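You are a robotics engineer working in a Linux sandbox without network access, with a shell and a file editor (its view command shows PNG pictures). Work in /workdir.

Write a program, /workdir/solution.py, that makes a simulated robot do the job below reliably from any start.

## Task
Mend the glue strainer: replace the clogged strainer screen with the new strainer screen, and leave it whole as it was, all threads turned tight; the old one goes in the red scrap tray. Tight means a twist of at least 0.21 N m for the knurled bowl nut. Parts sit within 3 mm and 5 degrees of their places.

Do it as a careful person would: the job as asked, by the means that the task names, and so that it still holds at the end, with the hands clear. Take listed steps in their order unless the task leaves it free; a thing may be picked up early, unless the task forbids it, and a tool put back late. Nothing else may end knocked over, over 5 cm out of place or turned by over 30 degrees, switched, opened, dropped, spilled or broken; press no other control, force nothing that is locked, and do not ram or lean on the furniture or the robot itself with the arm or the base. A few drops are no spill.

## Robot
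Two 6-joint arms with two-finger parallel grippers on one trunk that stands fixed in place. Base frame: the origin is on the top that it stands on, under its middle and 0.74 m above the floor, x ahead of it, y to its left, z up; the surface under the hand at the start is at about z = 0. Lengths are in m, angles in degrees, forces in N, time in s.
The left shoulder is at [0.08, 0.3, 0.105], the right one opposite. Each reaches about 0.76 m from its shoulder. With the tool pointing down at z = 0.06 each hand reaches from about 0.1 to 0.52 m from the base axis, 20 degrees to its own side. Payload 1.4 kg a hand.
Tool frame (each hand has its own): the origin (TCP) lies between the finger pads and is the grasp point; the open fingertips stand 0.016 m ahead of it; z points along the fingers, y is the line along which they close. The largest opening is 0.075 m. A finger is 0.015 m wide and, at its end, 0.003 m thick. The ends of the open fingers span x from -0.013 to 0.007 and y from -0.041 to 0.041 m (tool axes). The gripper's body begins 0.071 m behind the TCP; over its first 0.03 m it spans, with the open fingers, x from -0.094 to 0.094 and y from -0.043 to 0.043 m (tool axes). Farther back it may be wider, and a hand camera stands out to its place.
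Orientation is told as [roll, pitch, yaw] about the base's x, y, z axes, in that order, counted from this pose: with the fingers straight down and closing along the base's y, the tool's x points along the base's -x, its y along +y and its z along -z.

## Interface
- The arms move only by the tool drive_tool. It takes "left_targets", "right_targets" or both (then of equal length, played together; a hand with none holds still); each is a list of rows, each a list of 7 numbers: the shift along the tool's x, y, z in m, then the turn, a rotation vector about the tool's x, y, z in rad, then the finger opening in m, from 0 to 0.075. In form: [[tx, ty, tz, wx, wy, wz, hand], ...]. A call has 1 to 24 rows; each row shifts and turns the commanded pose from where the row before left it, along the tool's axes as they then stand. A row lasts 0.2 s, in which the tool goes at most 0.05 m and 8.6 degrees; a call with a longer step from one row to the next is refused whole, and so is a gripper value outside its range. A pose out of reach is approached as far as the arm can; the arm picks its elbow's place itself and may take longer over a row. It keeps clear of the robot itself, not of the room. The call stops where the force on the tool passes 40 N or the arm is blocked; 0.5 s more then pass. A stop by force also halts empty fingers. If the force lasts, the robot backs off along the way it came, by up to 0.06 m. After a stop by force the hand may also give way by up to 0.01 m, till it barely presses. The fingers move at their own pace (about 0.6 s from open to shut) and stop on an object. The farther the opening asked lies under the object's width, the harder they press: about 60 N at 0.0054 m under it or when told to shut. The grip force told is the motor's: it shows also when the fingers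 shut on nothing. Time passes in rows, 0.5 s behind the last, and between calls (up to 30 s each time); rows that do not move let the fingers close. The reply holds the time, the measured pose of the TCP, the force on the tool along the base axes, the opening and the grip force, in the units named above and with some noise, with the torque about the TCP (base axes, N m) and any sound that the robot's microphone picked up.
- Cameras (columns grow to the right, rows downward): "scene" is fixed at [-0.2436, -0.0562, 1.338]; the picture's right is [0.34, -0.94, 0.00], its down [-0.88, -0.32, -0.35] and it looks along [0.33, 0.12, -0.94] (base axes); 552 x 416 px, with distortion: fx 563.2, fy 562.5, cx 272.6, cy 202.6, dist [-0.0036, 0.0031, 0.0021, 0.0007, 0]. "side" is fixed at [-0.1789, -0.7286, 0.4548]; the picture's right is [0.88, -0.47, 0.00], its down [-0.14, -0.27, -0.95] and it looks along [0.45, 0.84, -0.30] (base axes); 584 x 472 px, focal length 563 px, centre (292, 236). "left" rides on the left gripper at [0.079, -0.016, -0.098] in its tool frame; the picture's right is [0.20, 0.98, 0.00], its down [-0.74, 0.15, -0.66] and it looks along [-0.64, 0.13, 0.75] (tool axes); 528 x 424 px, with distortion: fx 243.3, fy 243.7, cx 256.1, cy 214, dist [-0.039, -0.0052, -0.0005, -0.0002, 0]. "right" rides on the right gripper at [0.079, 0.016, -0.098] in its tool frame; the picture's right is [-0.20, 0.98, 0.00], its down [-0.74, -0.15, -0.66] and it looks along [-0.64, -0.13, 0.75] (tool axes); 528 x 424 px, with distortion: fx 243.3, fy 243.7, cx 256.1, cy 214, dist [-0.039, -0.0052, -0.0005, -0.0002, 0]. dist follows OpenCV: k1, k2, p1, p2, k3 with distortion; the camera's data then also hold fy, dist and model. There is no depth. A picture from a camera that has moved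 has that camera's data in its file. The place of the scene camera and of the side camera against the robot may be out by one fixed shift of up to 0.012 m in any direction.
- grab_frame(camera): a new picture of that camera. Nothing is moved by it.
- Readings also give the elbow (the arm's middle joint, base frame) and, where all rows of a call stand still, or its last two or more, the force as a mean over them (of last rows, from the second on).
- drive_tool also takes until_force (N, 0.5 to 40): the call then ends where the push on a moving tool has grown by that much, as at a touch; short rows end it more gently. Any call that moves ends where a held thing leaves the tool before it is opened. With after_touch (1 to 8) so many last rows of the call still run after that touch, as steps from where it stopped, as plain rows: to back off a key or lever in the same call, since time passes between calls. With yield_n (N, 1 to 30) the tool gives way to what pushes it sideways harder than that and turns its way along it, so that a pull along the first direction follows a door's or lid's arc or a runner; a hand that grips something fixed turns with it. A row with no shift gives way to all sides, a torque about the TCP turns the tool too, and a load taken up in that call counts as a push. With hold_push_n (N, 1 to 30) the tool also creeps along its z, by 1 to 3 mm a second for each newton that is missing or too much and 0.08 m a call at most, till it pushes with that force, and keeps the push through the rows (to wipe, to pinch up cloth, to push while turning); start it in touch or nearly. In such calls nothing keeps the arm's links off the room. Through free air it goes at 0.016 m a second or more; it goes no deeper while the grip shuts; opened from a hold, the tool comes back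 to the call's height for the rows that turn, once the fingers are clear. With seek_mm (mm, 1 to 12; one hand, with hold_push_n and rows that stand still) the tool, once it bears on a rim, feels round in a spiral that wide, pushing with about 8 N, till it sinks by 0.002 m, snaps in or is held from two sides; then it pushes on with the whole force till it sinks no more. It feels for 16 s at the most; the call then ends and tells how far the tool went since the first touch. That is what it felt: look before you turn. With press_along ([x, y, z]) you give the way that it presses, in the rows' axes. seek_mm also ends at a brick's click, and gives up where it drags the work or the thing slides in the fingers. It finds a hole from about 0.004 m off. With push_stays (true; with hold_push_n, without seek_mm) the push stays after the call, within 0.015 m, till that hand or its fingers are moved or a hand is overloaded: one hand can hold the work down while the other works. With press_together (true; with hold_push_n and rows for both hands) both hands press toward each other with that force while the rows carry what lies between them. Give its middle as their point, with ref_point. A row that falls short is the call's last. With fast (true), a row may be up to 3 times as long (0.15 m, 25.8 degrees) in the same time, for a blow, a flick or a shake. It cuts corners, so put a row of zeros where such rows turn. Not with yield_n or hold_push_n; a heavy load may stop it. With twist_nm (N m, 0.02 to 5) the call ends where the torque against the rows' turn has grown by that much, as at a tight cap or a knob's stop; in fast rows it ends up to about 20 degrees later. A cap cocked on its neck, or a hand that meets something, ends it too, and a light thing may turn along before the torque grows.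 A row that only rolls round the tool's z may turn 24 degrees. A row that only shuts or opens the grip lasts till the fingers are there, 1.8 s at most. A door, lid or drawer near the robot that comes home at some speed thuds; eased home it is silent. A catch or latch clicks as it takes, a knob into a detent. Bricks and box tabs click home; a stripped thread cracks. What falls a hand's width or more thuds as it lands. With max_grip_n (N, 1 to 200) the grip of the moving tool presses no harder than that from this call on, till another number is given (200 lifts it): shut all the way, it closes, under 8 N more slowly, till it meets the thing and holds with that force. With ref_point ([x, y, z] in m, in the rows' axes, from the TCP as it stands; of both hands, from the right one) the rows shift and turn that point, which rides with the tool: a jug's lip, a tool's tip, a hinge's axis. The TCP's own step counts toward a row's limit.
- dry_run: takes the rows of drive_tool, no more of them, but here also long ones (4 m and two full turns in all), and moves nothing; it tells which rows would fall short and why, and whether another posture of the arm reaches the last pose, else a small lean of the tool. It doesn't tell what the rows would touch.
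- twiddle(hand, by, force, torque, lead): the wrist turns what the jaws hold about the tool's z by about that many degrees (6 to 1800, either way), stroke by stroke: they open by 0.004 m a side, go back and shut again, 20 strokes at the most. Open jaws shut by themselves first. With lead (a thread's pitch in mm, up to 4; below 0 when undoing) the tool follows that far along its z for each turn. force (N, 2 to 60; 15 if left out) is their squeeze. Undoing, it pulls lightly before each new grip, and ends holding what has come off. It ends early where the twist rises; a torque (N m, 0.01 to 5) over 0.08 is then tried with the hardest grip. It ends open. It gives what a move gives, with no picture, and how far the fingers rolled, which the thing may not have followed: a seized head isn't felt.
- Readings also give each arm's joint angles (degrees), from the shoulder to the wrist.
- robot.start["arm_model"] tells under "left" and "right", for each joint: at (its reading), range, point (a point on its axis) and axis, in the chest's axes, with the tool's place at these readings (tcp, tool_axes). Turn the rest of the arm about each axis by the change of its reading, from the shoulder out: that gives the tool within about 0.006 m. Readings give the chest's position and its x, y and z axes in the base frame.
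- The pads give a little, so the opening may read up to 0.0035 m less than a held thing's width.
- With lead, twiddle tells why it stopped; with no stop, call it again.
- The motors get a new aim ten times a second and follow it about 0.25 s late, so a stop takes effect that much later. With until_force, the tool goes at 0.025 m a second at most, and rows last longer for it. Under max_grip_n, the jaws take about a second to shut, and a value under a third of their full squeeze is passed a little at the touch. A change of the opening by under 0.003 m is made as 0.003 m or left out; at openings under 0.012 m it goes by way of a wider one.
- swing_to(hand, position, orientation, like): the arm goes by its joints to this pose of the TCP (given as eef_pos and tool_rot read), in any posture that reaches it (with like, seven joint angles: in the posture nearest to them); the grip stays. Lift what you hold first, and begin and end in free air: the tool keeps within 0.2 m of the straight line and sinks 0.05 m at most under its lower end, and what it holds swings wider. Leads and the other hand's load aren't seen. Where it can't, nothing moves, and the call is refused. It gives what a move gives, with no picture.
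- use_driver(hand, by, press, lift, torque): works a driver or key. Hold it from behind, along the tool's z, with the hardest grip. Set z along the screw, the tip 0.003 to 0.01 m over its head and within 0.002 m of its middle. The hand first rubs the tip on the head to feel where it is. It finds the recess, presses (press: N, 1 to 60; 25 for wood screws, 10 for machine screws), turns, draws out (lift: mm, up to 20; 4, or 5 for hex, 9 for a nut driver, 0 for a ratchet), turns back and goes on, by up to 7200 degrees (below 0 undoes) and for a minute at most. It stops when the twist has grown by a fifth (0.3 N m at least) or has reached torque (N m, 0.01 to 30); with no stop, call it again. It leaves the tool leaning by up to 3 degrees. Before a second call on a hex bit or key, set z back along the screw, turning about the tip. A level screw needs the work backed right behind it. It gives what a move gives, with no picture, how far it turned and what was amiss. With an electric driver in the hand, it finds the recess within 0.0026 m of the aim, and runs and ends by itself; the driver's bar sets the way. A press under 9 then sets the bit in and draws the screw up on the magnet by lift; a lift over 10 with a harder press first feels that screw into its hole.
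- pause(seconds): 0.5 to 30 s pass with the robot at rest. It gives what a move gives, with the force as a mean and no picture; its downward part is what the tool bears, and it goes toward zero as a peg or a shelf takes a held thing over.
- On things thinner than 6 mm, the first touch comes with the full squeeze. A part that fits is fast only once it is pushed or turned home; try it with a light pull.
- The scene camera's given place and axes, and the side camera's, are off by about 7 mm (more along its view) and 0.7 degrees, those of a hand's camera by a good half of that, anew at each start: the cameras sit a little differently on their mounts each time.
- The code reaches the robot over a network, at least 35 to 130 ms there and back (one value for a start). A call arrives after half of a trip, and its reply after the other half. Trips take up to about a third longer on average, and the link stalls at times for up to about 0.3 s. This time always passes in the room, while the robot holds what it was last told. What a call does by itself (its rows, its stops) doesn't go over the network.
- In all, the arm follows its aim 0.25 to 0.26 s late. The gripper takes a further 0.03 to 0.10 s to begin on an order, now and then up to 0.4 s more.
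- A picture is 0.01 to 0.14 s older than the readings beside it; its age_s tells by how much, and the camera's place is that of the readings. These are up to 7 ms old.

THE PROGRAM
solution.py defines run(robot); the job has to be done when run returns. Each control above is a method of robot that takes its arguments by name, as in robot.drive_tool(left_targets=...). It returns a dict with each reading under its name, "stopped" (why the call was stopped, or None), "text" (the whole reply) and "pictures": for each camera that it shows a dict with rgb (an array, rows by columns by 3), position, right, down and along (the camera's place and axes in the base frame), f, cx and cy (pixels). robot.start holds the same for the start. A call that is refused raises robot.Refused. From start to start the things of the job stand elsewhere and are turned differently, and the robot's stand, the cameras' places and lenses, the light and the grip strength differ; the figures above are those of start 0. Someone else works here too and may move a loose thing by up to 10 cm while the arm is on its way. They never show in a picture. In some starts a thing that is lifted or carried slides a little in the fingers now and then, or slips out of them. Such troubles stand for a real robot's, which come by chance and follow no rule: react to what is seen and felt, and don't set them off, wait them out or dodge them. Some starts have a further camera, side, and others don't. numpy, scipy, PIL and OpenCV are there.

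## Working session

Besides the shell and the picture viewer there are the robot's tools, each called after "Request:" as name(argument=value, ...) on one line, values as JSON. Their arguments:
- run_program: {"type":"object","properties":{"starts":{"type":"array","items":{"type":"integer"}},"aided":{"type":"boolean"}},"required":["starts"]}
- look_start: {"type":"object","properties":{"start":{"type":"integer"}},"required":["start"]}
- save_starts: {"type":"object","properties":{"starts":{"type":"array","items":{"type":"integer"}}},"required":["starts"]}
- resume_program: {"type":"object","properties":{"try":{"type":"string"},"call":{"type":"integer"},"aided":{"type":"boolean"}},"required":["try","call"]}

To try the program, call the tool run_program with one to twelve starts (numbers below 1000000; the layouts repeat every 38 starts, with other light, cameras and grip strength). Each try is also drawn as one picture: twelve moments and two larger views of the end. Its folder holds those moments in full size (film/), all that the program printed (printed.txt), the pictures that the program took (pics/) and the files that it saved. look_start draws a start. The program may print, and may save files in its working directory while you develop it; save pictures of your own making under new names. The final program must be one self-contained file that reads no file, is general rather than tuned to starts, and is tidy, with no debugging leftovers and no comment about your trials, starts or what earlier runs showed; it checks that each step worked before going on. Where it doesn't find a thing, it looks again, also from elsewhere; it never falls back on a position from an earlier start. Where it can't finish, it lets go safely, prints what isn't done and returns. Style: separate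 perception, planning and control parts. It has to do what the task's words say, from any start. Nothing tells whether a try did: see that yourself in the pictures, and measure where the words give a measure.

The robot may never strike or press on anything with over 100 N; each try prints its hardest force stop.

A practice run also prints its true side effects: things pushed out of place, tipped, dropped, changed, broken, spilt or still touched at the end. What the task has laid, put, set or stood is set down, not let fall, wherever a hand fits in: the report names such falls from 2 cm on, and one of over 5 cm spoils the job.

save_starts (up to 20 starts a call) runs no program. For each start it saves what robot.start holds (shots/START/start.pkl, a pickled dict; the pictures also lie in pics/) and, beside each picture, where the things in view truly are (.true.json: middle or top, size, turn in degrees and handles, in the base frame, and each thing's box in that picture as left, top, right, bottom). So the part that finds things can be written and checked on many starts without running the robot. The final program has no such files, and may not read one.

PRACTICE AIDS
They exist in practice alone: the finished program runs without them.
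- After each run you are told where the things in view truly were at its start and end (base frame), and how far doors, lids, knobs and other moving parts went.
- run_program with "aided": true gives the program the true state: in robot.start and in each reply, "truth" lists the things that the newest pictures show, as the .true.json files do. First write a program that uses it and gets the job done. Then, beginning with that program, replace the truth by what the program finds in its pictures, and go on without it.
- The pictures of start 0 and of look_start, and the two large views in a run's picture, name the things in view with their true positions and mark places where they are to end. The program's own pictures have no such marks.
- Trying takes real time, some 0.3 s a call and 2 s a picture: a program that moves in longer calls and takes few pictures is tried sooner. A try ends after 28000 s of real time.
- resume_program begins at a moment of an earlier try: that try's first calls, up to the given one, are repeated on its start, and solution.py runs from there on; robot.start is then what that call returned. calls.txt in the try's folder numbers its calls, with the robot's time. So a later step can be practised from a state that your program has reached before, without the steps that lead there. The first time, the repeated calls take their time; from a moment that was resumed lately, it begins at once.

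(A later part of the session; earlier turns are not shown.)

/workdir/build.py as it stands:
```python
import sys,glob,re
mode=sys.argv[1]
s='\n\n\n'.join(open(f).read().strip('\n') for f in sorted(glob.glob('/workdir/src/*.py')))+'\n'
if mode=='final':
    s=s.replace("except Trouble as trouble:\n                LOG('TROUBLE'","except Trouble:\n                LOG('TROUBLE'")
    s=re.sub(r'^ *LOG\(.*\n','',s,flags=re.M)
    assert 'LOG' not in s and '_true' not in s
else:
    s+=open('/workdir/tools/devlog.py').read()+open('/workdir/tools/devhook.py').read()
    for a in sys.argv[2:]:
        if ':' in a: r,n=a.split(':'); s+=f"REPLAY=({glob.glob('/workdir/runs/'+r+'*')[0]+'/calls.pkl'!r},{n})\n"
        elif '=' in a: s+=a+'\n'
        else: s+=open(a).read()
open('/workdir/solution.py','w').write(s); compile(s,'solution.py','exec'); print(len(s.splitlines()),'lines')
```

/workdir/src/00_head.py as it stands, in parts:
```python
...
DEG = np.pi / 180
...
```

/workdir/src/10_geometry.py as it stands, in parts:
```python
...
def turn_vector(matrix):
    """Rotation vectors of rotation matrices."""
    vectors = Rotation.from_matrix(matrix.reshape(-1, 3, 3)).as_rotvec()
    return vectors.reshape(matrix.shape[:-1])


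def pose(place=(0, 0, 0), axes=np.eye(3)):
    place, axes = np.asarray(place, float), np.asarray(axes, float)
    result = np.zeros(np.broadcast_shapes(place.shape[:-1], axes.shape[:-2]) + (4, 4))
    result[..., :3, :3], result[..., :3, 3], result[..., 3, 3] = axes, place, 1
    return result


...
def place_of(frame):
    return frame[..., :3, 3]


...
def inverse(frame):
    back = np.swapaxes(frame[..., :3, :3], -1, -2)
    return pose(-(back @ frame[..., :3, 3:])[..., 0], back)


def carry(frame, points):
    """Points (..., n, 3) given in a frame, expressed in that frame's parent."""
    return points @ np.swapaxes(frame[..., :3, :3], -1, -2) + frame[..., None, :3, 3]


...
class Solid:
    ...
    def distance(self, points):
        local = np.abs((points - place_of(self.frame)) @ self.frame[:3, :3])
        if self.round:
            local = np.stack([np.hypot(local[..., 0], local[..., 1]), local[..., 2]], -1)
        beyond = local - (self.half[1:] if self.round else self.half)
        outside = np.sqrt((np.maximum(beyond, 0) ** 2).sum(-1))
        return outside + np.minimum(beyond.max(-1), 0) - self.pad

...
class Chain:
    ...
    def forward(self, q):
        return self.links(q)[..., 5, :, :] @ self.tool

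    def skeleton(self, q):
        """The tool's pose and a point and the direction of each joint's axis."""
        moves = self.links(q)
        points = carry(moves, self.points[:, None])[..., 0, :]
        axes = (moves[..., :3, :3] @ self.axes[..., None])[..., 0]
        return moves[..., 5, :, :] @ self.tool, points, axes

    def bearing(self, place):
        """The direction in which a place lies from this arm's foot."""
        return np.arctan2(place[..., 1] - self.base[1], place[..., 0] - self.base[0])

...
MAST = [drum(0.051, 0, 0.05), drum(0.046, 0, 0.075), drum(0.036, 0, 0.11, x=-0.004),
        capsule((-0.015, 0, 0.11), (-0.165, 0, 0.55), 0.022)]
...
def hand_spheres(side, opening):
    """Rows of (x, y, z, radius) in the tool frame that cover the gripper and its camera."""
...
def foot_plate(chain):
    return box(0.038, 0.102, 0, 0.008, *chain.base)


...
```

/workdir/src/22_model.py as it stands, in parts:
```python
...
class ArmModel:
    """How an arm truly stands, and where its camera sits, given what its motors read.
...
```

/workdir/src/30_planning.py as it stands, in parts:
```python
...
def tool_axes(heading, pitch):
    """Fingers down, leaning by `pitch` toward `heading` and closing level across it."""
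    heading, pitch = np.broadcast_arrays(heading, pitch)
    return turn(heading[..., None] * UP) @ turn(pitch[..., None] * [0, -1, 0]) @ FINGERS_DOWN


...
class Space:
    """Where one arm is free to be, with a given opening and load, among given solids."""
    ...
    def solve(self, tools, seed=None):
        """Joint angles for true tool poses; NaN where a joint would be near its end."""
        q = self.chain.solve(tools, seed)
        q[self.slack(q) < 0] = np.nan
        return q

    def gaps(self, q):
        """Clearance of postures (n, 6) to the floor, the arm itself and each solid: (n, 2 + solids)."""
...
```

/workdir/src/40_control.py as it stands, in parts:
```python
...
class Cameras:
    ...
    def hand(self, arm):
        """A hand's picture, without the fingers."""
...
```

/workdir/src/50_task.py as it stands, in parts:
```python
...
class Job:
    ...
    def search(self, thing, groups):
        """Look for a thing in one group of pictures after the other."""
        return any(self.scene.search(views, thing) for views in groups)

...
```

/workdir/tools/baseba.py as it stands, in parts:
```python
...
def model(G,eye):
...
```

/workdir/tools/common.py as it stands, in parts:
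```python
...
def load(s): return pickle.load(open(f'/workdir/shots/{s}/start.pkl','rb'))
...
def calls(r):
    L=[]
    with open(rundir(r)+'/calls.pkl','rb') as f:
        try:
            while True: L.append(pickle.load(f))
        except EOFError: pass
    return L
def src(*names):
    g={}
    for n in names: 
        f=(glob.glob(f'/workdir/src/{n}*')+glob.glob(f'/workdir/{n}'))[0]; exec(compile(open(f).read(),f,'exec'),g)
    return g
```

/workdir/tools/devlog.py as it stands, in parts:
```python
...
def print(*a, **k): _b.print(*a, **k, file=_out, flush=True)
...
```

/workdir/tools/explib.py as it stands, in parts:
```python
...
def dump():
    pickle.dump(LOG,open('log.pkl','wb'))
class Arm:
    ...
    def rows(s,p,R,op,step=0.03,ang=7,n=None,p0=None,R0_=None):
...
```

View /workdir/runs/023_start76/film.png

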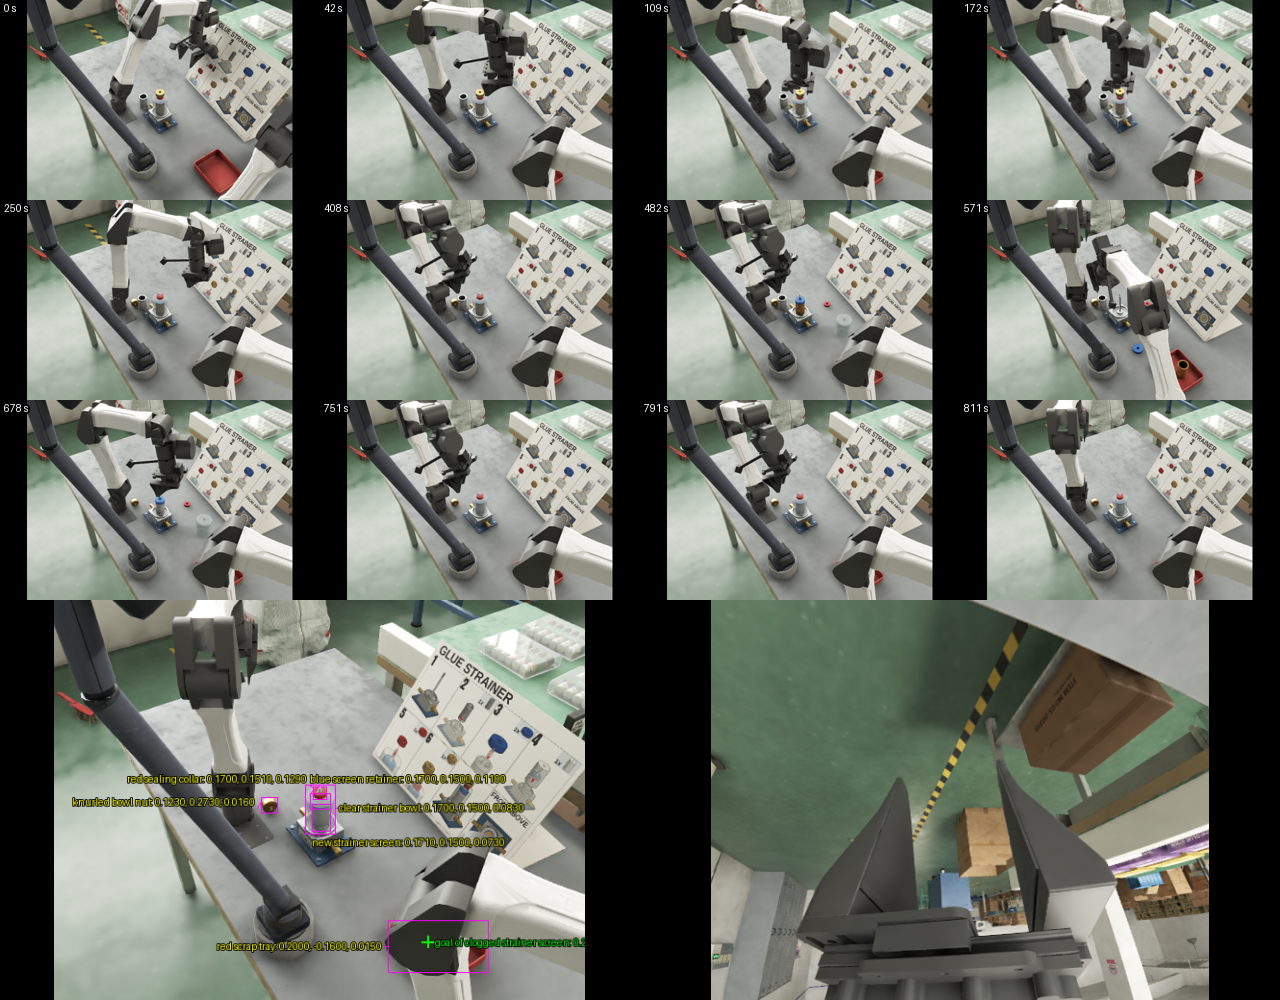

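View /workdir/runs/023_start79/film.png

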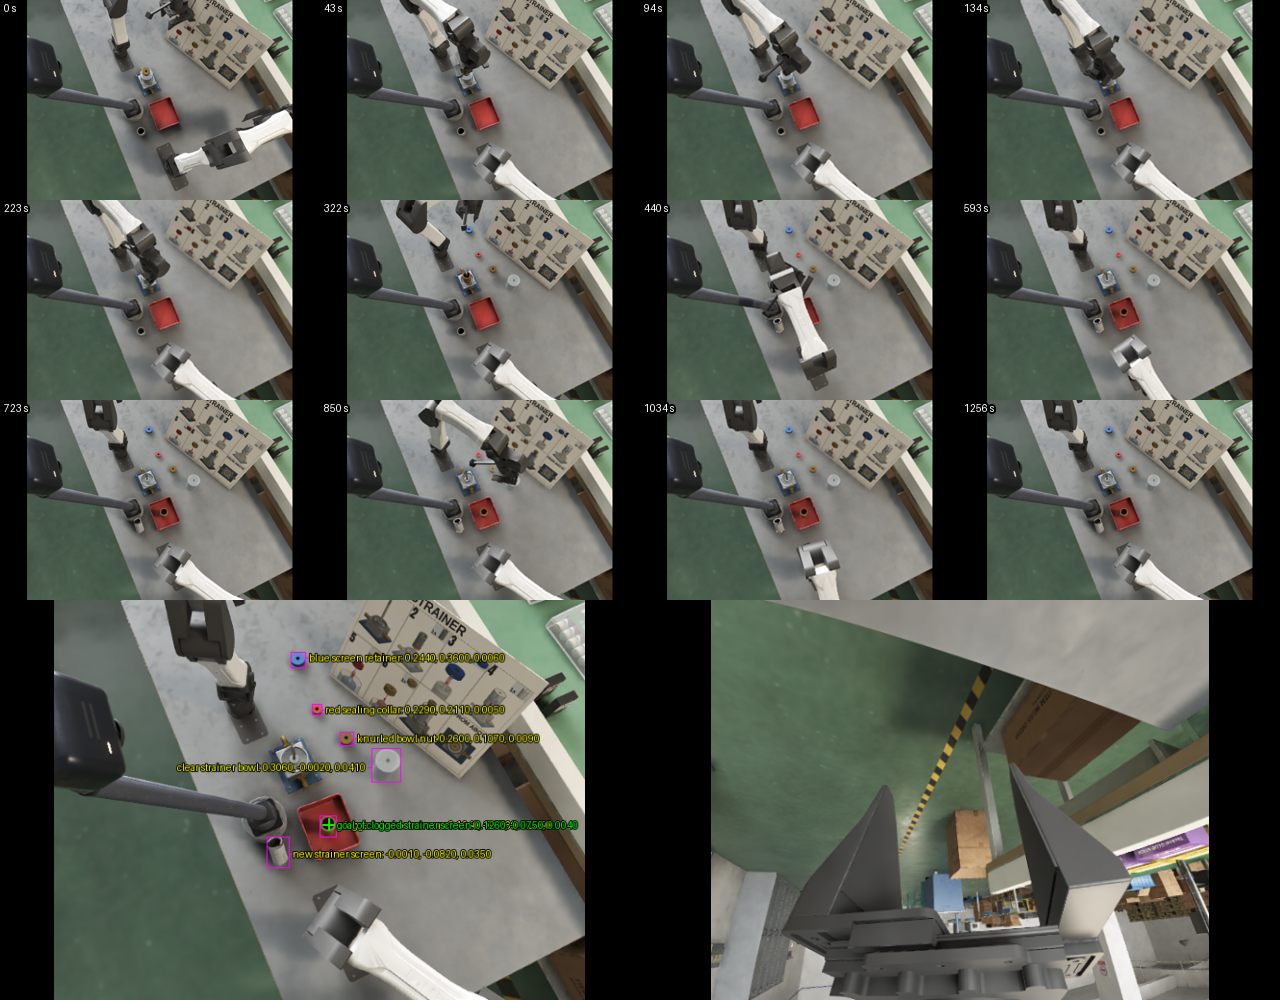

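```bash
cd /workdir && cat tools/common.py | head -40; python - <<'EOF'
import pickle
L=[]
f=open('runs/023_start85/calls.pkl','rb')
try:
    while True: L.append(pickle.load(f))
except EOFError: pass
for i in (485,487,500):
    print(i,L[i][1]); print(L[i][2]['text'][:900])
print(L[0][2]['arm_model']['left']['range'])
EOF
grep -h "out of reach" runs/0[12]*/out.txt | cut -c1-100 | sort | uniq -c | sort -rn | head -20
```

```text
import pickle, json, os, glob, numpy as np, cv2
def load(s): return pickle.load(open(f'/workdir/shots/{s}/start.pkl','rb'))
def truth(s):
    T={}
    for f in glob.glob(f'/workdir/shots/{s}/pics/*.true.json'):
        for t in json.load(open(f))['things']: T.setdefault(t['name'],t)
    return T
STARTS=sorted(int(x) for x in os.listdir('/workdir/shots') if os.path.exists(f'/workdir/shots/{x}/start.pkl'))
def save(name,rgb): cv2.imwrite('/workdir/view/'+name,np.ascontiguousarray(rgb[:,:,::-1]))
def mont(ims,cols,w=None,h=None):
    if w: ims=[cv2.resize(i,(w,h),interpolation=cv2.INTER_AREA if w<i.shape[1] else cv2.INTER_CUBIC) for i in ims]
    ims=list(ims)
    while len(ims)%cols: ims.append(np.zeros_like(ims[0]))
    return np.vstack([np.hstack(ims[i:i+cols]) for i in range(0,len(ims),cols)])
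def lab(im,s,sc=0.6):
    im=np.ascontiguousarray(im).copy(); cv2.putText(im,str(s),(5,18),0,sc,(255,255,0),2); return im
def rundir(r): return (glob.glob(f"/workdir/runs/{r}")+sorted(glob.glob(f"/workdir/runs/{r}_*")))[0]
def runlog(r): return pickle.load(open(rundir(r)+"/log.pkl","rb"))
def pics(L): return [(e[1],e[2],e[3]['pictures'][e[2]],e[3]) for e in L if e[0]=='pic']
def calls(r):
    L=[]
    with open(rundir(r)+'/calls.pkl','rb') as f:
        try:
            while True: L.append(pickle.load(f))
        except EOFError: pass
    return L
def src(*names):
    g={}
    for n in names: 
        f=(glob.glob(f'/workdir/src/{n}*')+glob.glob(f'/workdir/{n}'))[0]; exec(compile(open(f).read(),f,'exec'),g)
    return g
485 {'left_targets': [[0.0079, -0.0007, 0.0086, -0.0, -0.0011, 0.0001, 0.0518], [0.0079, -0.0007, 0.0086, -0.0001, -0.0012, 0.0, 0.0518], [0.0079, -0.0007, 0.0086, -0.0, -0.0011, 0.0001, 0.0518], [0.008, -0.0007, 0.0086, -0.0, -0.0012, 0.0, 0.0518], [0.0079, -0.0007, 0.0086, -0.0001, -0.0011, 0.0001, 0.0518], [0.0, -0.0, -0.0, 0.0, -0.0, -0.0, 0.0518]]}
t: 890.2
left_eef_pos: [0.1116, 0.4414, 0.0466]
left_tool_rot: [5.0, -44.2, 1.5]
left_force: [-1.3, -0.2, 0.6]
left_torque: [-0.02, 0.03, -0.01]
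left_opening: 0.0527
left_gripper_force: 0.0
left_joint angles: [-104.4, -28.8, 0.0, 147.9, 66.6, 45.8, -103.2]
left_elbow: [0.0871, 0.196, 0.336]
right_eef_pos: [0.179, -0.5074, 0.1797]
right_tool_rot: [-0.2, -19.7, -59.9]
right_force: [0.1, 0.4, 1.6]
right_torque: [-0.03, 0.01, 0.0]
right_opening: 0.0751
right_gripper_force: 0.1
right_joint angles: [-60.0, -14.3, 0.0, 104.4, 70.2, 90.1, -0.1]
right_elbow: [0.037, -0.2608, 0.361]
left joints allow a turn about the tool's z of: [0.0, -40.0]
chest position: [0.0001, -0.0, 0.105]
chest axes: [[1.0, 0.0, 0.0], [0.0, 1.0, 0.0], [0.0, 0.0, 1.0]]
487 {'left_targets': [[0.0034, -0.0004, 0.0041, 0.0, -0.0002, 0.0005, 0.0518], [0.0034, -0.0003, 0.0042, 0.0001, -0.0003, 0.0005, 0.0518], [0.0033, -0.0004, 0.0041, 0.0, -0.0002, 0.0005, 0.0518], [0.0034, -0.0003, 0.0041, 0.0, -0.0002, 0.0005, 0.0518], [0.0, -0.0, 0.0, 0.0, -0.0, -0.0, 0.0518]]}
t: 891.3
left_eef_pos: [0.1127, 0.4403, 0.0434]
left_tool_rot: [4.7, -44.3, 1.6]
left_force: [-1.3, -0.3, 0.9]
left_torque: [-0.04, 0.04, 0.0]
left_opening: 0.0527
left_gripper_force: 0.0
left_joint angles: [-104.0, -28.8, 0.0, 148.7, 65.7, 45.8, -102.8]
left_elbow: [0.0861, 0.1961, 0.3358]
left hand out of reach, approached as far as the arm can: row 2 (row 2: the arm would meet the robot's body; short by 0.005 m and 0.0 degrees)
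right_eef_pos: [0.1791, -0.5074, 0.1797]
right_tool_rot: [-0.2, -19.7, -59.9]
right_force: [0.9, 1.0, -0.7]
right_torque: [0.0, -0.02, 0.01]
right_opening: 0.0751
right_gripper_force: 0.1
right_joint angles: [-60.0, -14.3, 0.0, 104.4, 70.2, 90.1, -0.1]
right_elbow: [0.037, -0.2608, 0.361]
left joints allow a turn about the tool's z of: [0.0, -40.0]
chest position: [0.0001, -0.0, 0.105]
chest axes: [[1.0, 0.0, 0.0], [0.0, 1.0, 0.0], [0.0, 0.0, 1.0]]
500 {'left_targets': [[0.0037, 0.0002, 0.0035, -0.0018, 0.0008, 0.0013, 0.0518], [0.0037, 0.0002, 0.0035, -0.0018, 0.0009, 0.0014, 0.0518], [0.0038, 0.0002, 0.0036, -0.0019, 0.0008, 0.0013, 0.0518], [0.0037, 0.0002, 0.0035, -0.0018, 0.0008, 0.0013, 0.0518], [-0.0, 0.0, 0.0, 0.0, 0.0, 0.0, 0.0518]]}
t: 914.5
left_eef_pos: [0.1136, 0.4404, 0.0447]
left_tool_rot: [4.1, -44.5, 0.1]
left_force: [0.9, 0.4, 0.0]
left_torque: [-0.04, -0.01, 0.02]
left_opening: 0.0527
left_gripper_force: 0.1
left_joint angles: [-103.7, -26.9, 0.0, 147.6, 67.0, 45.8, -105.0]
left_elbow: [0.0842, 0.203, 0.3397]
left hand out of reach, approached as far as the arm can: row 1 (row 1: the arm would meet the robot's body; short by 0.003 m and 0.0 degrees)
right_eef_pos: [0.1791, -0.5074, 0.1796]
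right_tool_rot: [-0.2, -19.7, -59.9]
right_force: [0.0, 0.4, 0.2]
right_torque: [-0.02, 0.01, -0.01]
right_opening: 0.0751
right_gripper_force: 0.0
right_joint angles: [-60.0, -14.3, 0.0, 104.4, 70.2, 90.1, -0.1]
right_elbow: [0.037, -0.2608, 0.361]
left joints allow a turn about the tool's z of: [0.0, -40.0]
chest position: [0.0001, -0.0, 0.105]
chest axes: [[1.0, 0.0, 0.0], [0.0, 1.0, 0.0], [0.0, 0.0, 1.0]]
[[-148.0, 173.0], [-88.0, 118.0], [0.0, 0.0], [2.0, 175.0], [-88.0, 88.0], [2.0, 178.0], [-118.0, 118.0]]
      1 Stopped: the left arm was held up: left hand out of reach, approached as far as the arm can. Not don
      1 Stopped: a pose is out of reach. Not done: clogged screen into the tray; new screen onto the stud; r
      1 604 1098.9 171 TROUBLE what the left arm was held up: left hand out of reach, approached as far as t
      1 591 1075.9 169 TROUBLE what the left arm was held up: left hand out of reach, approached as far as t
      1 578 1052.6 167 TROUBLE what the left arm was held up: left hand out of reach, approached as far as t
      1 565 1029.5 165 TROUBLE what the left arm was held up: left hand out of reach, approached as far as t
      1 552 1006.6 163 TROUBLE what the left arm was held up: left hand out of reach, approached as far as t
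      1 539 983.5 161 TROUBLE what the left arm was held up: left hand out of reach, approached as far as th
      1 526 960.4 160 TROUBLE what the left arm was held up: left hand out of reach, approached as far as th
      1 513 937.4 158 TROUBLE what the left arm was held up: left hand out of reach, approached as far as th
      1 500 914.5 156 TROUBLE what the left arm was held up: left hand out of reach, approached as far as th
      1 487 891.3 154 TROUBLE what the left arm was held up: left hand out of reach, approached as far as th
      1 212 386.2  23 TROUBLE what the right arm was held up: right hand out of reach, approached as far as 
      1 195 353.5  19 TROUBLE what a pose is out of reach
      1 178 329.8  16 TROUBLE what the tray is out of reach with this grip
```

```bash
cd /workdir && cat > tools/x_guard.py <<'EOF'

def _run(robot):
    import pickle
    job = Job(robot); arm = job.arms[0]; ch = arm.chain; rng = np.random.default_rng(int(abs(robot.start['left_eef_pos'][2]) * 1e5)); out = []
    space = Space(arm.model, MAST, 0.05)
    while len(out) < 450:
        near_mast = rng.random() < 0.25
        r, a = rng.uniform(0.04, 0.2), rng.uniform(-150, 150) * DEG
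        c = np.zeros(2) if near_mast else ch.base
        place = np.array([c[0] + r * np.cos(a), c[1] + r * np.sin(a), rng.uniform(0.012, 0.08)])
        goal = pose(place, tool_axes(ch.bearing(place) + rng.uniform(-130, 130) * DEG, rng.uniform(-50, 50) * DEG))
        q = space.solve(goal[None])[0]
        if not np.isfinite(q).all(): continue
        via = q.copy(); via[1:3] = [15 * DEG, 75 * DEG]
        path = np.vstack([np.linspace(arm.read, via, 7)[1:], via + (q - via) * (1 - np.linspace(1, 0, 19)[1:, None] ** 1.6)])
        aims = ch.forward(path); here = arm.aim; rows = []
        for aim in aims:
            change = inverse(here) @ aim; here = aim
            rows.append([*place_of(change).tolist(), *turn_vector(change[:3, :3]).tolist(), 0.05])
        try: text = robot._r.dry_run(left_targets=rows)['text']
        except robot.Refused as e: text = 'REFUSED ' + str(e)
        out.append((path, text))
    pickle.dump((robot.start['arm_model'], robot.start['chest position'], out), open('guard.pkl', 'wb'))
    for p, t in out[:12]: print(t[:400])
EOF
python build.py dev tools/x_guard.py; tail -8 tools/devhook.py | head -3
```

```text
2623 lines
    print('%3d %5.1f %3.0f %s' % (r.n, r.t, _time.process_time() - _T0, tag), *out)
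_run = run
def run(robot):
```

Request:
run_program(starts=[0,1], aided=true)

```text
start 0: the program ran to its end; ended at 37 s after 450 calls; force stops 0; side effects: none; picture: runs/024_start0/film.png
truly, at the start (base frame, m): new strainer screen middle [0.151, 0.245, 0.031], turned -19.0 degrees; blue screen retainer middle [0.17, 0.15, 0.11], turned -90.0 degrees; clear strainer bowl middle [0.17, 0.15, 0.083], turned -90.0 degrees; red sealing collar middle [0.17, 0.15, 0.128], turned -90.0 degrees; knurled bowl nut middle [0.17, 0.15, 0.142], turned -90.0 degrees; clogged strainer screen middle [0.17, 0.15, 0.073], turned -90.0 degrees; red scrap tray inside top [0.2, -0.16, 0.004], turned -90.0 degrees; leaflet middle [0.486, 0.083, 0.133], turned -95.0 degrees; red scrap tray middle [0.2, -0.16, 0.015], turned -90.0 degrees; ink cartridge middle [0.77, 0.05, 0.098], turned -90.0 degrees
truly, at the end (base frame, m): new strainer screen middle [0.151, 0.245, 0.031], turned -19.0 degrees; blue screen retainer middle [0.17, 0.15, 0.11], turned -90.0 degrees; clear strainer bowl middle [0.17, 0.15, 0.083], turned -90.0 degrees; red sealing collar middle [0.17, 0.15, 0.128], turned -90.0 degrees; knurled bowl nut middle [0.17, 0.15, 0.142], turned -90.0 degrees; clogged strainer screen middle [0.17, 0.15, 0.073], turned -90.0 degrees; red scrap tray inside top [0.2, -0.16, 0.004], turned -90.0 degrees; leaflet middle [0.486, 0.083, 0.133], turned -95.0 degrees; red scrap tray middle [0.2, -0.16, 0.015], turned -90.0 degrees; ink cartridge middle [0.77, 0.05, 0.098], turned -90.0 degrees
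| troubles 0

start 1: the program ran to its end; ended at 42 s after 450 calls; force stops 0; side effects: none; picture: runs/024_start1/film.png
truly, at the start (base frame, m): new strainer screen middle [0.226, 0.272, 0.031], turned -30.0 degrees; blue screen retainer middle [0.17, 0.15, 0.11], turned -90.0 degrees; clear strainer bowl middle [0.17, 0.15, 0.083], turned -90.0 degrees; red sealing collar middle [0.17, 0.15, 0.128], turned -90.0 degrees; knurled bowl nut middle [0.17, 0.15, 0.142], turned -90.0 degrees; clogged strainer screen middle [0.17, 0.15, 0.073], turned -90.0 degrees; red scrap tray inside top [0.2, -0.16, 0.004], turned -90.0 degrees; leaflet middle [0.437, 0.137, 0.133], turned -84.0 degrees; red scrap tray middle [0.2, -0.16, 0.015], turned -90.0 degrees
truly, at the end (base frame, m): new strainer screen middle [0.226, 0.272, 0.031], turned -30.0 degrees; blue screen retainer middle [0.17, 0.15, 0.11], turned -90.0 degrees; clear strainer bowl middle [0.17, 0.15, 0.083], turned -90.0 degrees; red sealing collar middle [0.17, 0.15, 0.128], turned -90.0 degrees; knurled bowl nut middle [0.17, 0.15, 0.142], turned -90.0 degrees; clogged strainer screen middle [0.17, 0.15, 0.073], turned -90.0 degrees; red scrap tray inside top [0.2, -0.16, 0.004], turned -90.0 degrees; leaflet middle [0.437, 0.137, 0.133], turned -84.0 degrees; red scrap tray middle [0.2, -0.16, 0.015], turned -90.0 degrees
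| troubles 0
```

```bash
cd /workdir && cp old/final_a.py solution.py && python - <<'EOF'
import pickle,re,collections
O=[]
for r in ('024_start0','024_start1'): O+=pickle.load(open(f'runs/{r}/guard.pkl','rb'))[2]
c=collections.Counter(re.sub(r'[-\d.]+','#',t)[:170] for p,t in O)
for k,n in c.most_common(8): print(n,repr(k))
for p,t in O:
    if 'body' in t: print(t[:700]); break
EOF
```

```text
311 'every row is in reach'
74 "left hand would fall short: row #, #, #, #, #, #, #, #, #, #, #, #, #, #, #, #, #, #, # (row #: the arm would meet the robot's body; short by # m and # degrees; no clear "
49 "left hand would fall short: row #, #, #, #, #, # (row #: the arm would meet the robot's body; short by # m and # degrees; no clear posture reaches the last pose from here"
42 "left hand would fall short: row #, #, #, #, #, #, # (row #: the arm would meet the robot's body; short by # m and # degrees; no clear posture reaches the last pose from h"
38 "left hand would fall short: row #, #, #, #, # (row #: the arm would meet the robot's body; short by # m and # degrees; no clear posture reaches the last pose from here)"
37 "left hand would fall short: row #, #, #, #, #, #, #, # (row #: the arm would meet the robot's body; short by # m and # degrees; no clear posture reaches the last pose fro"
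34 "left hand would fall short: row #, #, #, #, #, #, #, #, #, #, #, #, #, #, #, #, #, #, #, # (row #: the arm would meet the robot's body; short by # m and # degrees; anothe"
33 "left hand would fall short: row #, #, # (row #: the arm would meet the robot's body; short by # m and # degrees; no clear posture reaches the last pose from here; it does"
left hand would fall short: row 18, 19, 20, 21, 22, 23, 24 (row 18: the arm would meet the robot's body; short by 0.005 m and 0.0 degrees; no clear posture reaches the last pose from here)
```

```bash
cd /workdir && cat > /tmp/g1.py <<'EOF'
import sys; sys.path.insert(0,'/workdir/tools')
from common import *
import re
g=src('00','10','20','21','22','23','30'); globals().update(g)
np.set_printoptions(precision=0,suppress=True,linewidth=200)
st=calls('024_start0')[0][2]; model=ArmModel(st,'left'); ch=model.chain
O=[]
for r in ('024_start0','024_start1'): O+=pickle.load(open(f'/workdir/runs/{r}/guard.pkl','rb'))[2]
ok,bad=[],[]
for p,t in O:
    m=re.search(r"\(row (\d+): ([^;]*); short by ([\d.]+)",t)
    if not m: ok+=list(p[8:]); continue
    i=int(m[1])-1
    if 'body' in m[2] and i>8: ok+=list(p[8:i]); bad.append(p[i])
ok,bad=np.array(ok),np.array(bad)
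pickle.dump((ok,bad),open('/tmp/guard.pkl','wb'))
sp=Space(model,MAST+[foot_plate(ch)],0.05)
G=lambda q: sp.gaps(q)[:,1:]*1e3
gb,go=G(bad),G(ok)
print(len(ok),len(bad))
print('bad: min gap percentiles',np.percentile(gb.min(1),[1,10,25,50,75,90,97,100]))
print('ok: min gap percentiles',np.percentile(go.min(1),[0,1,3,10,25]))
for i in np.argsort(-gb.min(1))[:25]: print(bad[i]/DEG,place_of(ch.forward(bad[i]))*1e3,gb[i])
print('max elbow ok',np.sort(ok[:,2])[-10:]/DEG)
EOF
OMP_NUM_THREADS=1 python /tmp/g1.py
```

```text
8508 362
bad: min gap percentiles [-21. -12.  -6.   2.   9.  23.  31.  84.]
ok: min gap percentiles [-16.  -0.   7.  21.  43.]
[85. 44. 58. 77. 91. 76.] [  60. -154.   65.] [183.  86.  84.  89.  99. 250.]
[ 89.  21. 100.  24.  63. -34.] [  17. -161.   69.] [219.  49.  43.  55.  74. 240.]
[-105.  -12.  134.   68.   78.   42.] [ 87. 444.  62.] [ 41. 329. 312. 293. 233.  41.]
[-107.  -22.  148.   52.  110.  -91.] [-82. 424.  38.] [ 43. 300. 282. 261. 206.  40.]
[-59. -14. 136.  66. 104. -40.] [ 68. 448.  61.] [ 40. 321. 304. 284. 214.  40.]
[-108.  -22.  150.   50.  117.  -94.] [-100.  417.   44.] [ 41. 301. 283. 262. 207.  38.]
[-111.   -5.  132.   73.   73.   26.] [ 81. 431.  67.] [ 37. 352. 336. 318. 260.  41.]
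[ 65.  -5. 139.  66.  63.  49.] [ 12. 151.  56.] [41. 63. 61. 69. 88. 37.]
[ 68. -16. 147.  53.  68.  78.] [ 21. 124.  34.] [49. 44. 48. 60. 64. 36.]
[ 85.   2. 136.  71. 112. -35.] [156. 204.  54.] [33. 65. 47. 35. 54. 39.]
[-51. -19. 141.  65. 108. -57.] [ 69. 450.  60.] [ 32. 307. 290. 269. 194.  40.]
[ 70. -11. 134.  66.  82.  26.] [ 66. 160.  53.] [ 48.  76.  73.  83. 105.  31.]
[94. 37. 71. 46. 99. 21.] [  32. -196.   64.] [205.  62.  43.  31.  41. 263.]
[-65.   1. 136.  65. 114. -37.] [ 29. 451.  46.] [ 50. 368. 353. 337. 284.  30.]
[-71. -18. 147.  59.  72.  60.] [179. 383.  33.] [ 29. 308. 290. 269. 198.  36.]
[-70. -16. 143.  54.  94. -64.] [ 64. 460.  20.] [ 50. 316. 298. 278. 209.  28.]
[-66.  19. 119.  83. 105. -16.] [ 62. 440.  65.] [ 28. 365. 369. 380. 365.  44.]
[-65.  11. 132.  74.  75.  18.] [149. 360.  44.] [ 27. 314. 319. 330. 330.  30.]
[-97. -31. 138.  68.  79. -65.] [ 34. 440.  73.] [ 27. 263. 243. 220. 165.  50.]
[ 58. -31. 150.  56.  56. -84.] [ 89. 146.  30.] [ 27.  90.  80.  81. 103.  29.]
[ 85. -24. 141.  62.  96. -50.] [123. 173.  51.] [29. 78. 71. 79. 92. 27.]
[-123.   -7.  132.   75.   82.   19.] [ 36. 408.  69.] [ 26. 329. 329. 311. 253.  43.]
[-119.   -7.  131.   76.   81.   23.] [ 46. 413.  71.] [ 26. 334. 329. 311. 252.  46.]
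[-100.  -28.  139.   73.   71. -102.] [ 49. 442.  62.] [ 26. 276. 257. 235. 179.  39.]
[ 32. -13. 149.  64.  46.  60.] [ 66. 129.  77.] [ 26.  72.  74.  86. 112.  37.]
max elbow ok [156. 156. 156. 157. 157. 157. 158. 159. 161. 162.]
```

```bash
cd /workdir && cat > /tmp/g2.py <<'EOF'
exec(open('/tmp/g1.py').read().split('O=[]')[0])
ok,bad=pickle.load(open('/tmp/guard.pkl','rb'))
H=hand_spheres('left',0.05); H=np.vstack([H,[[0,0,0,0]]*2])
def table(q):
    tool,points,_=ch.skeleton(q); hand=carry(tool,H[:,:3]); R=H[:,3].copy(); hand[:,-2]=points[:,4]; hand[:,-1]=points[:,3]; R[-2:]=0.045,0.042; cols=[]
    for start,end,radius in [(points[:,0]*[1,1,0],points[:,0],0.048),(points[:,0],points[:,1],0.048),(points[:,1],points[:,2],0.038)]:
        span,off=(end-start)[:,None],hand-start[:,None]; al=np.clip((off*span).sum(-1)/(span**2).sum(-1),0,1)
        cols.append(np.linalg.norm(off-al[...,None]*span,axis=-1)-radius-R)
    cols+=[s.distance(hand)-R for s in MAST+[foot_plate(ch)]]
    return np.stack(cols,-1)*1e3
tb,to=table(bad),table(ok)
groups={'tip':(H[:,2]>-0.015)&(H[:,3]>0),'finger':(H[:,2]<=-0.015)&(H[:,2]>-0.06),'rail':np.isclose(H[:,2],-0.09),'body':(H[:,2]<-0.1)&(H[:,0]<-0.03),'cam':(H[:,2]<-0.1)&(H[:,0]>-0.03),'wrist':H[:,3]==0}
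names=['col','sh','upper','m1','m2','m3','mpole','plate']
print('least gaps among OK postures (0.3 percentile)'); print(' '*7,names)
B=np.stack([tb[:,m].min(1) for m in groups.values()],1); A=np.stack([to[:,m].min(1) for m in groups.values()],1)
lim=np.percentile(A,0.1,axis=0)
for n,l in zip(groups,lim): print('%-7s'%n,l)
import collections
k=(B-np.minimum(lim,40)).reshape(len(B),-1); w=k.argmin(1)
print(collections.Counter((list(groups)[i//8],names[i%8]) for i in w).most_common(12)); print('excess',np.percentile(k.min(1),[10,50,75,90,97]))
EOF
OMP_NUM_THREADS=1 python /tmp/g2.py
```

```text
least gaps among OK postures (0.3 percentile)
        ['col', 'sh', 'upper', 'm1', 'm2', 'm3', 'mpole', 'plate']
tip     [16.  7. 17.  9.  1.  0.  7.  8.]
finger  [27.  4. 14. 18.  9.  6.  6. 26.]
rail    [43.  9. 19. 48. 33. 15.  7. 53.]
body    [74. 36. 46. 69. 54. 36. 11. 84.]
cam     [16. -4. -3. 41. 19.  3. -1. 51.]
wrist   [111.  68.  73.  86.  65.  42.  16. 120.]
[(('finger', 'sh'), 55), (('cam', 'upper'), 47), (('cam', 'sh'), 34), (('finger', 'plate'), 23), (('tip', 'plate'), 21), (('finger', 'upper'), 20), (('tip', 'sh'), 17), (('finger', 'col'), 16), (('cam', 'mpole'), 16), (('body', 'sh'), 13), (('finger', 'm3'), 12), (('rail', 'mpole'), 9)]
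excess [-14.  -3.   4.  13.  20.]
```

```bash
cd /workdir && for d in runs/01[3-9]_* runs/02[0-3]_*; do [ -f $d/out.txt ] && grep -A12 -E "stopped in row.*left the tool|has slipped out|has slid" $d/out.txt | grep -m3 -E " DROP " | sed "s|^|$(basename $d) |" | cut -c1-130; done | awk '{print}' | head -40; ls -d runs/01[3-9]_* runs/02[0-3]_* | wc -l; grep -l -E "has been moved|is not where it was" runs/02[0-3]_*/out.txt | wc -l; grep -c -E "has slid" runs/02[0-3]_*/out.txt | grep -v ":0"
```

```text
018_start16 150 294.7  15 DROP bowl tool [166.8 151.  220. ] | [166. 146. 105.] y-90 t19 | [166. 146. 105.] y-90 t19 | [166. 146. 
018_start23 169 326.4  18 DROP clogged screen tool [166.1 102.1 169.2] | [170. 100.  73.] y-97 t0 | [170. 100.  73.] y-97 t0 | [17
018_start23 829 1209.2 186 DROP clogged screen tool [114.7   0.5 121.5] | [112.  -2.  31.] y-93 t0 | [112.  -2.  31.] y-93 t0 | [1
018_start23 989 1439.4 239 DROP clogged screen tool [113.9  -0.  104.6] | [104.  -1.  31.] y-96 t0 | [104.  -1.  31.] y-96 t0 | [1
019_start5  96 225.0  12 DROP nut tool [167.5 102.8 175.7] | [170. 100. 149.] y-76 t0 | [170. 100. 149.] y-76 t0 | [170. 100. 149.
020_start9 253 452.7  30 DROP bowl tool [121.4 563.6 135. ] | [136. 555.  41.] y6 t0 | [136. 555.  41.] y6 t0 | [136. 555.  41.] y
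021_start5 283 501.6  48 DROP nut tool [295.1   2.7  77. ] | [299.  -1.   9.] y-104 t0 | [299.  -1.   9.] y-104 t0 | [299.  -1.   
021_start5 324 589.6  83 DROP nut tool [249.8  21.3 141.4] | [152.   6.   9.] y-113 t1 | [151.   7.   9.] y-115 t0 | [151.   7.   
023_start78 242 430.2  36 DROP bowl tool [232.2 393.7 142.6] | [201. 431.  28.] y48 t90 | [201. 431.  28.] y48 t90 | [201. 431.  2
023_start85 459 817.1 123 DROP nut tool [171.8 454.1 103.3] | [126. 435.   9.] y109 t180 | [126. 435.   9.] y109 t180 | [126. 435.
95
5
```

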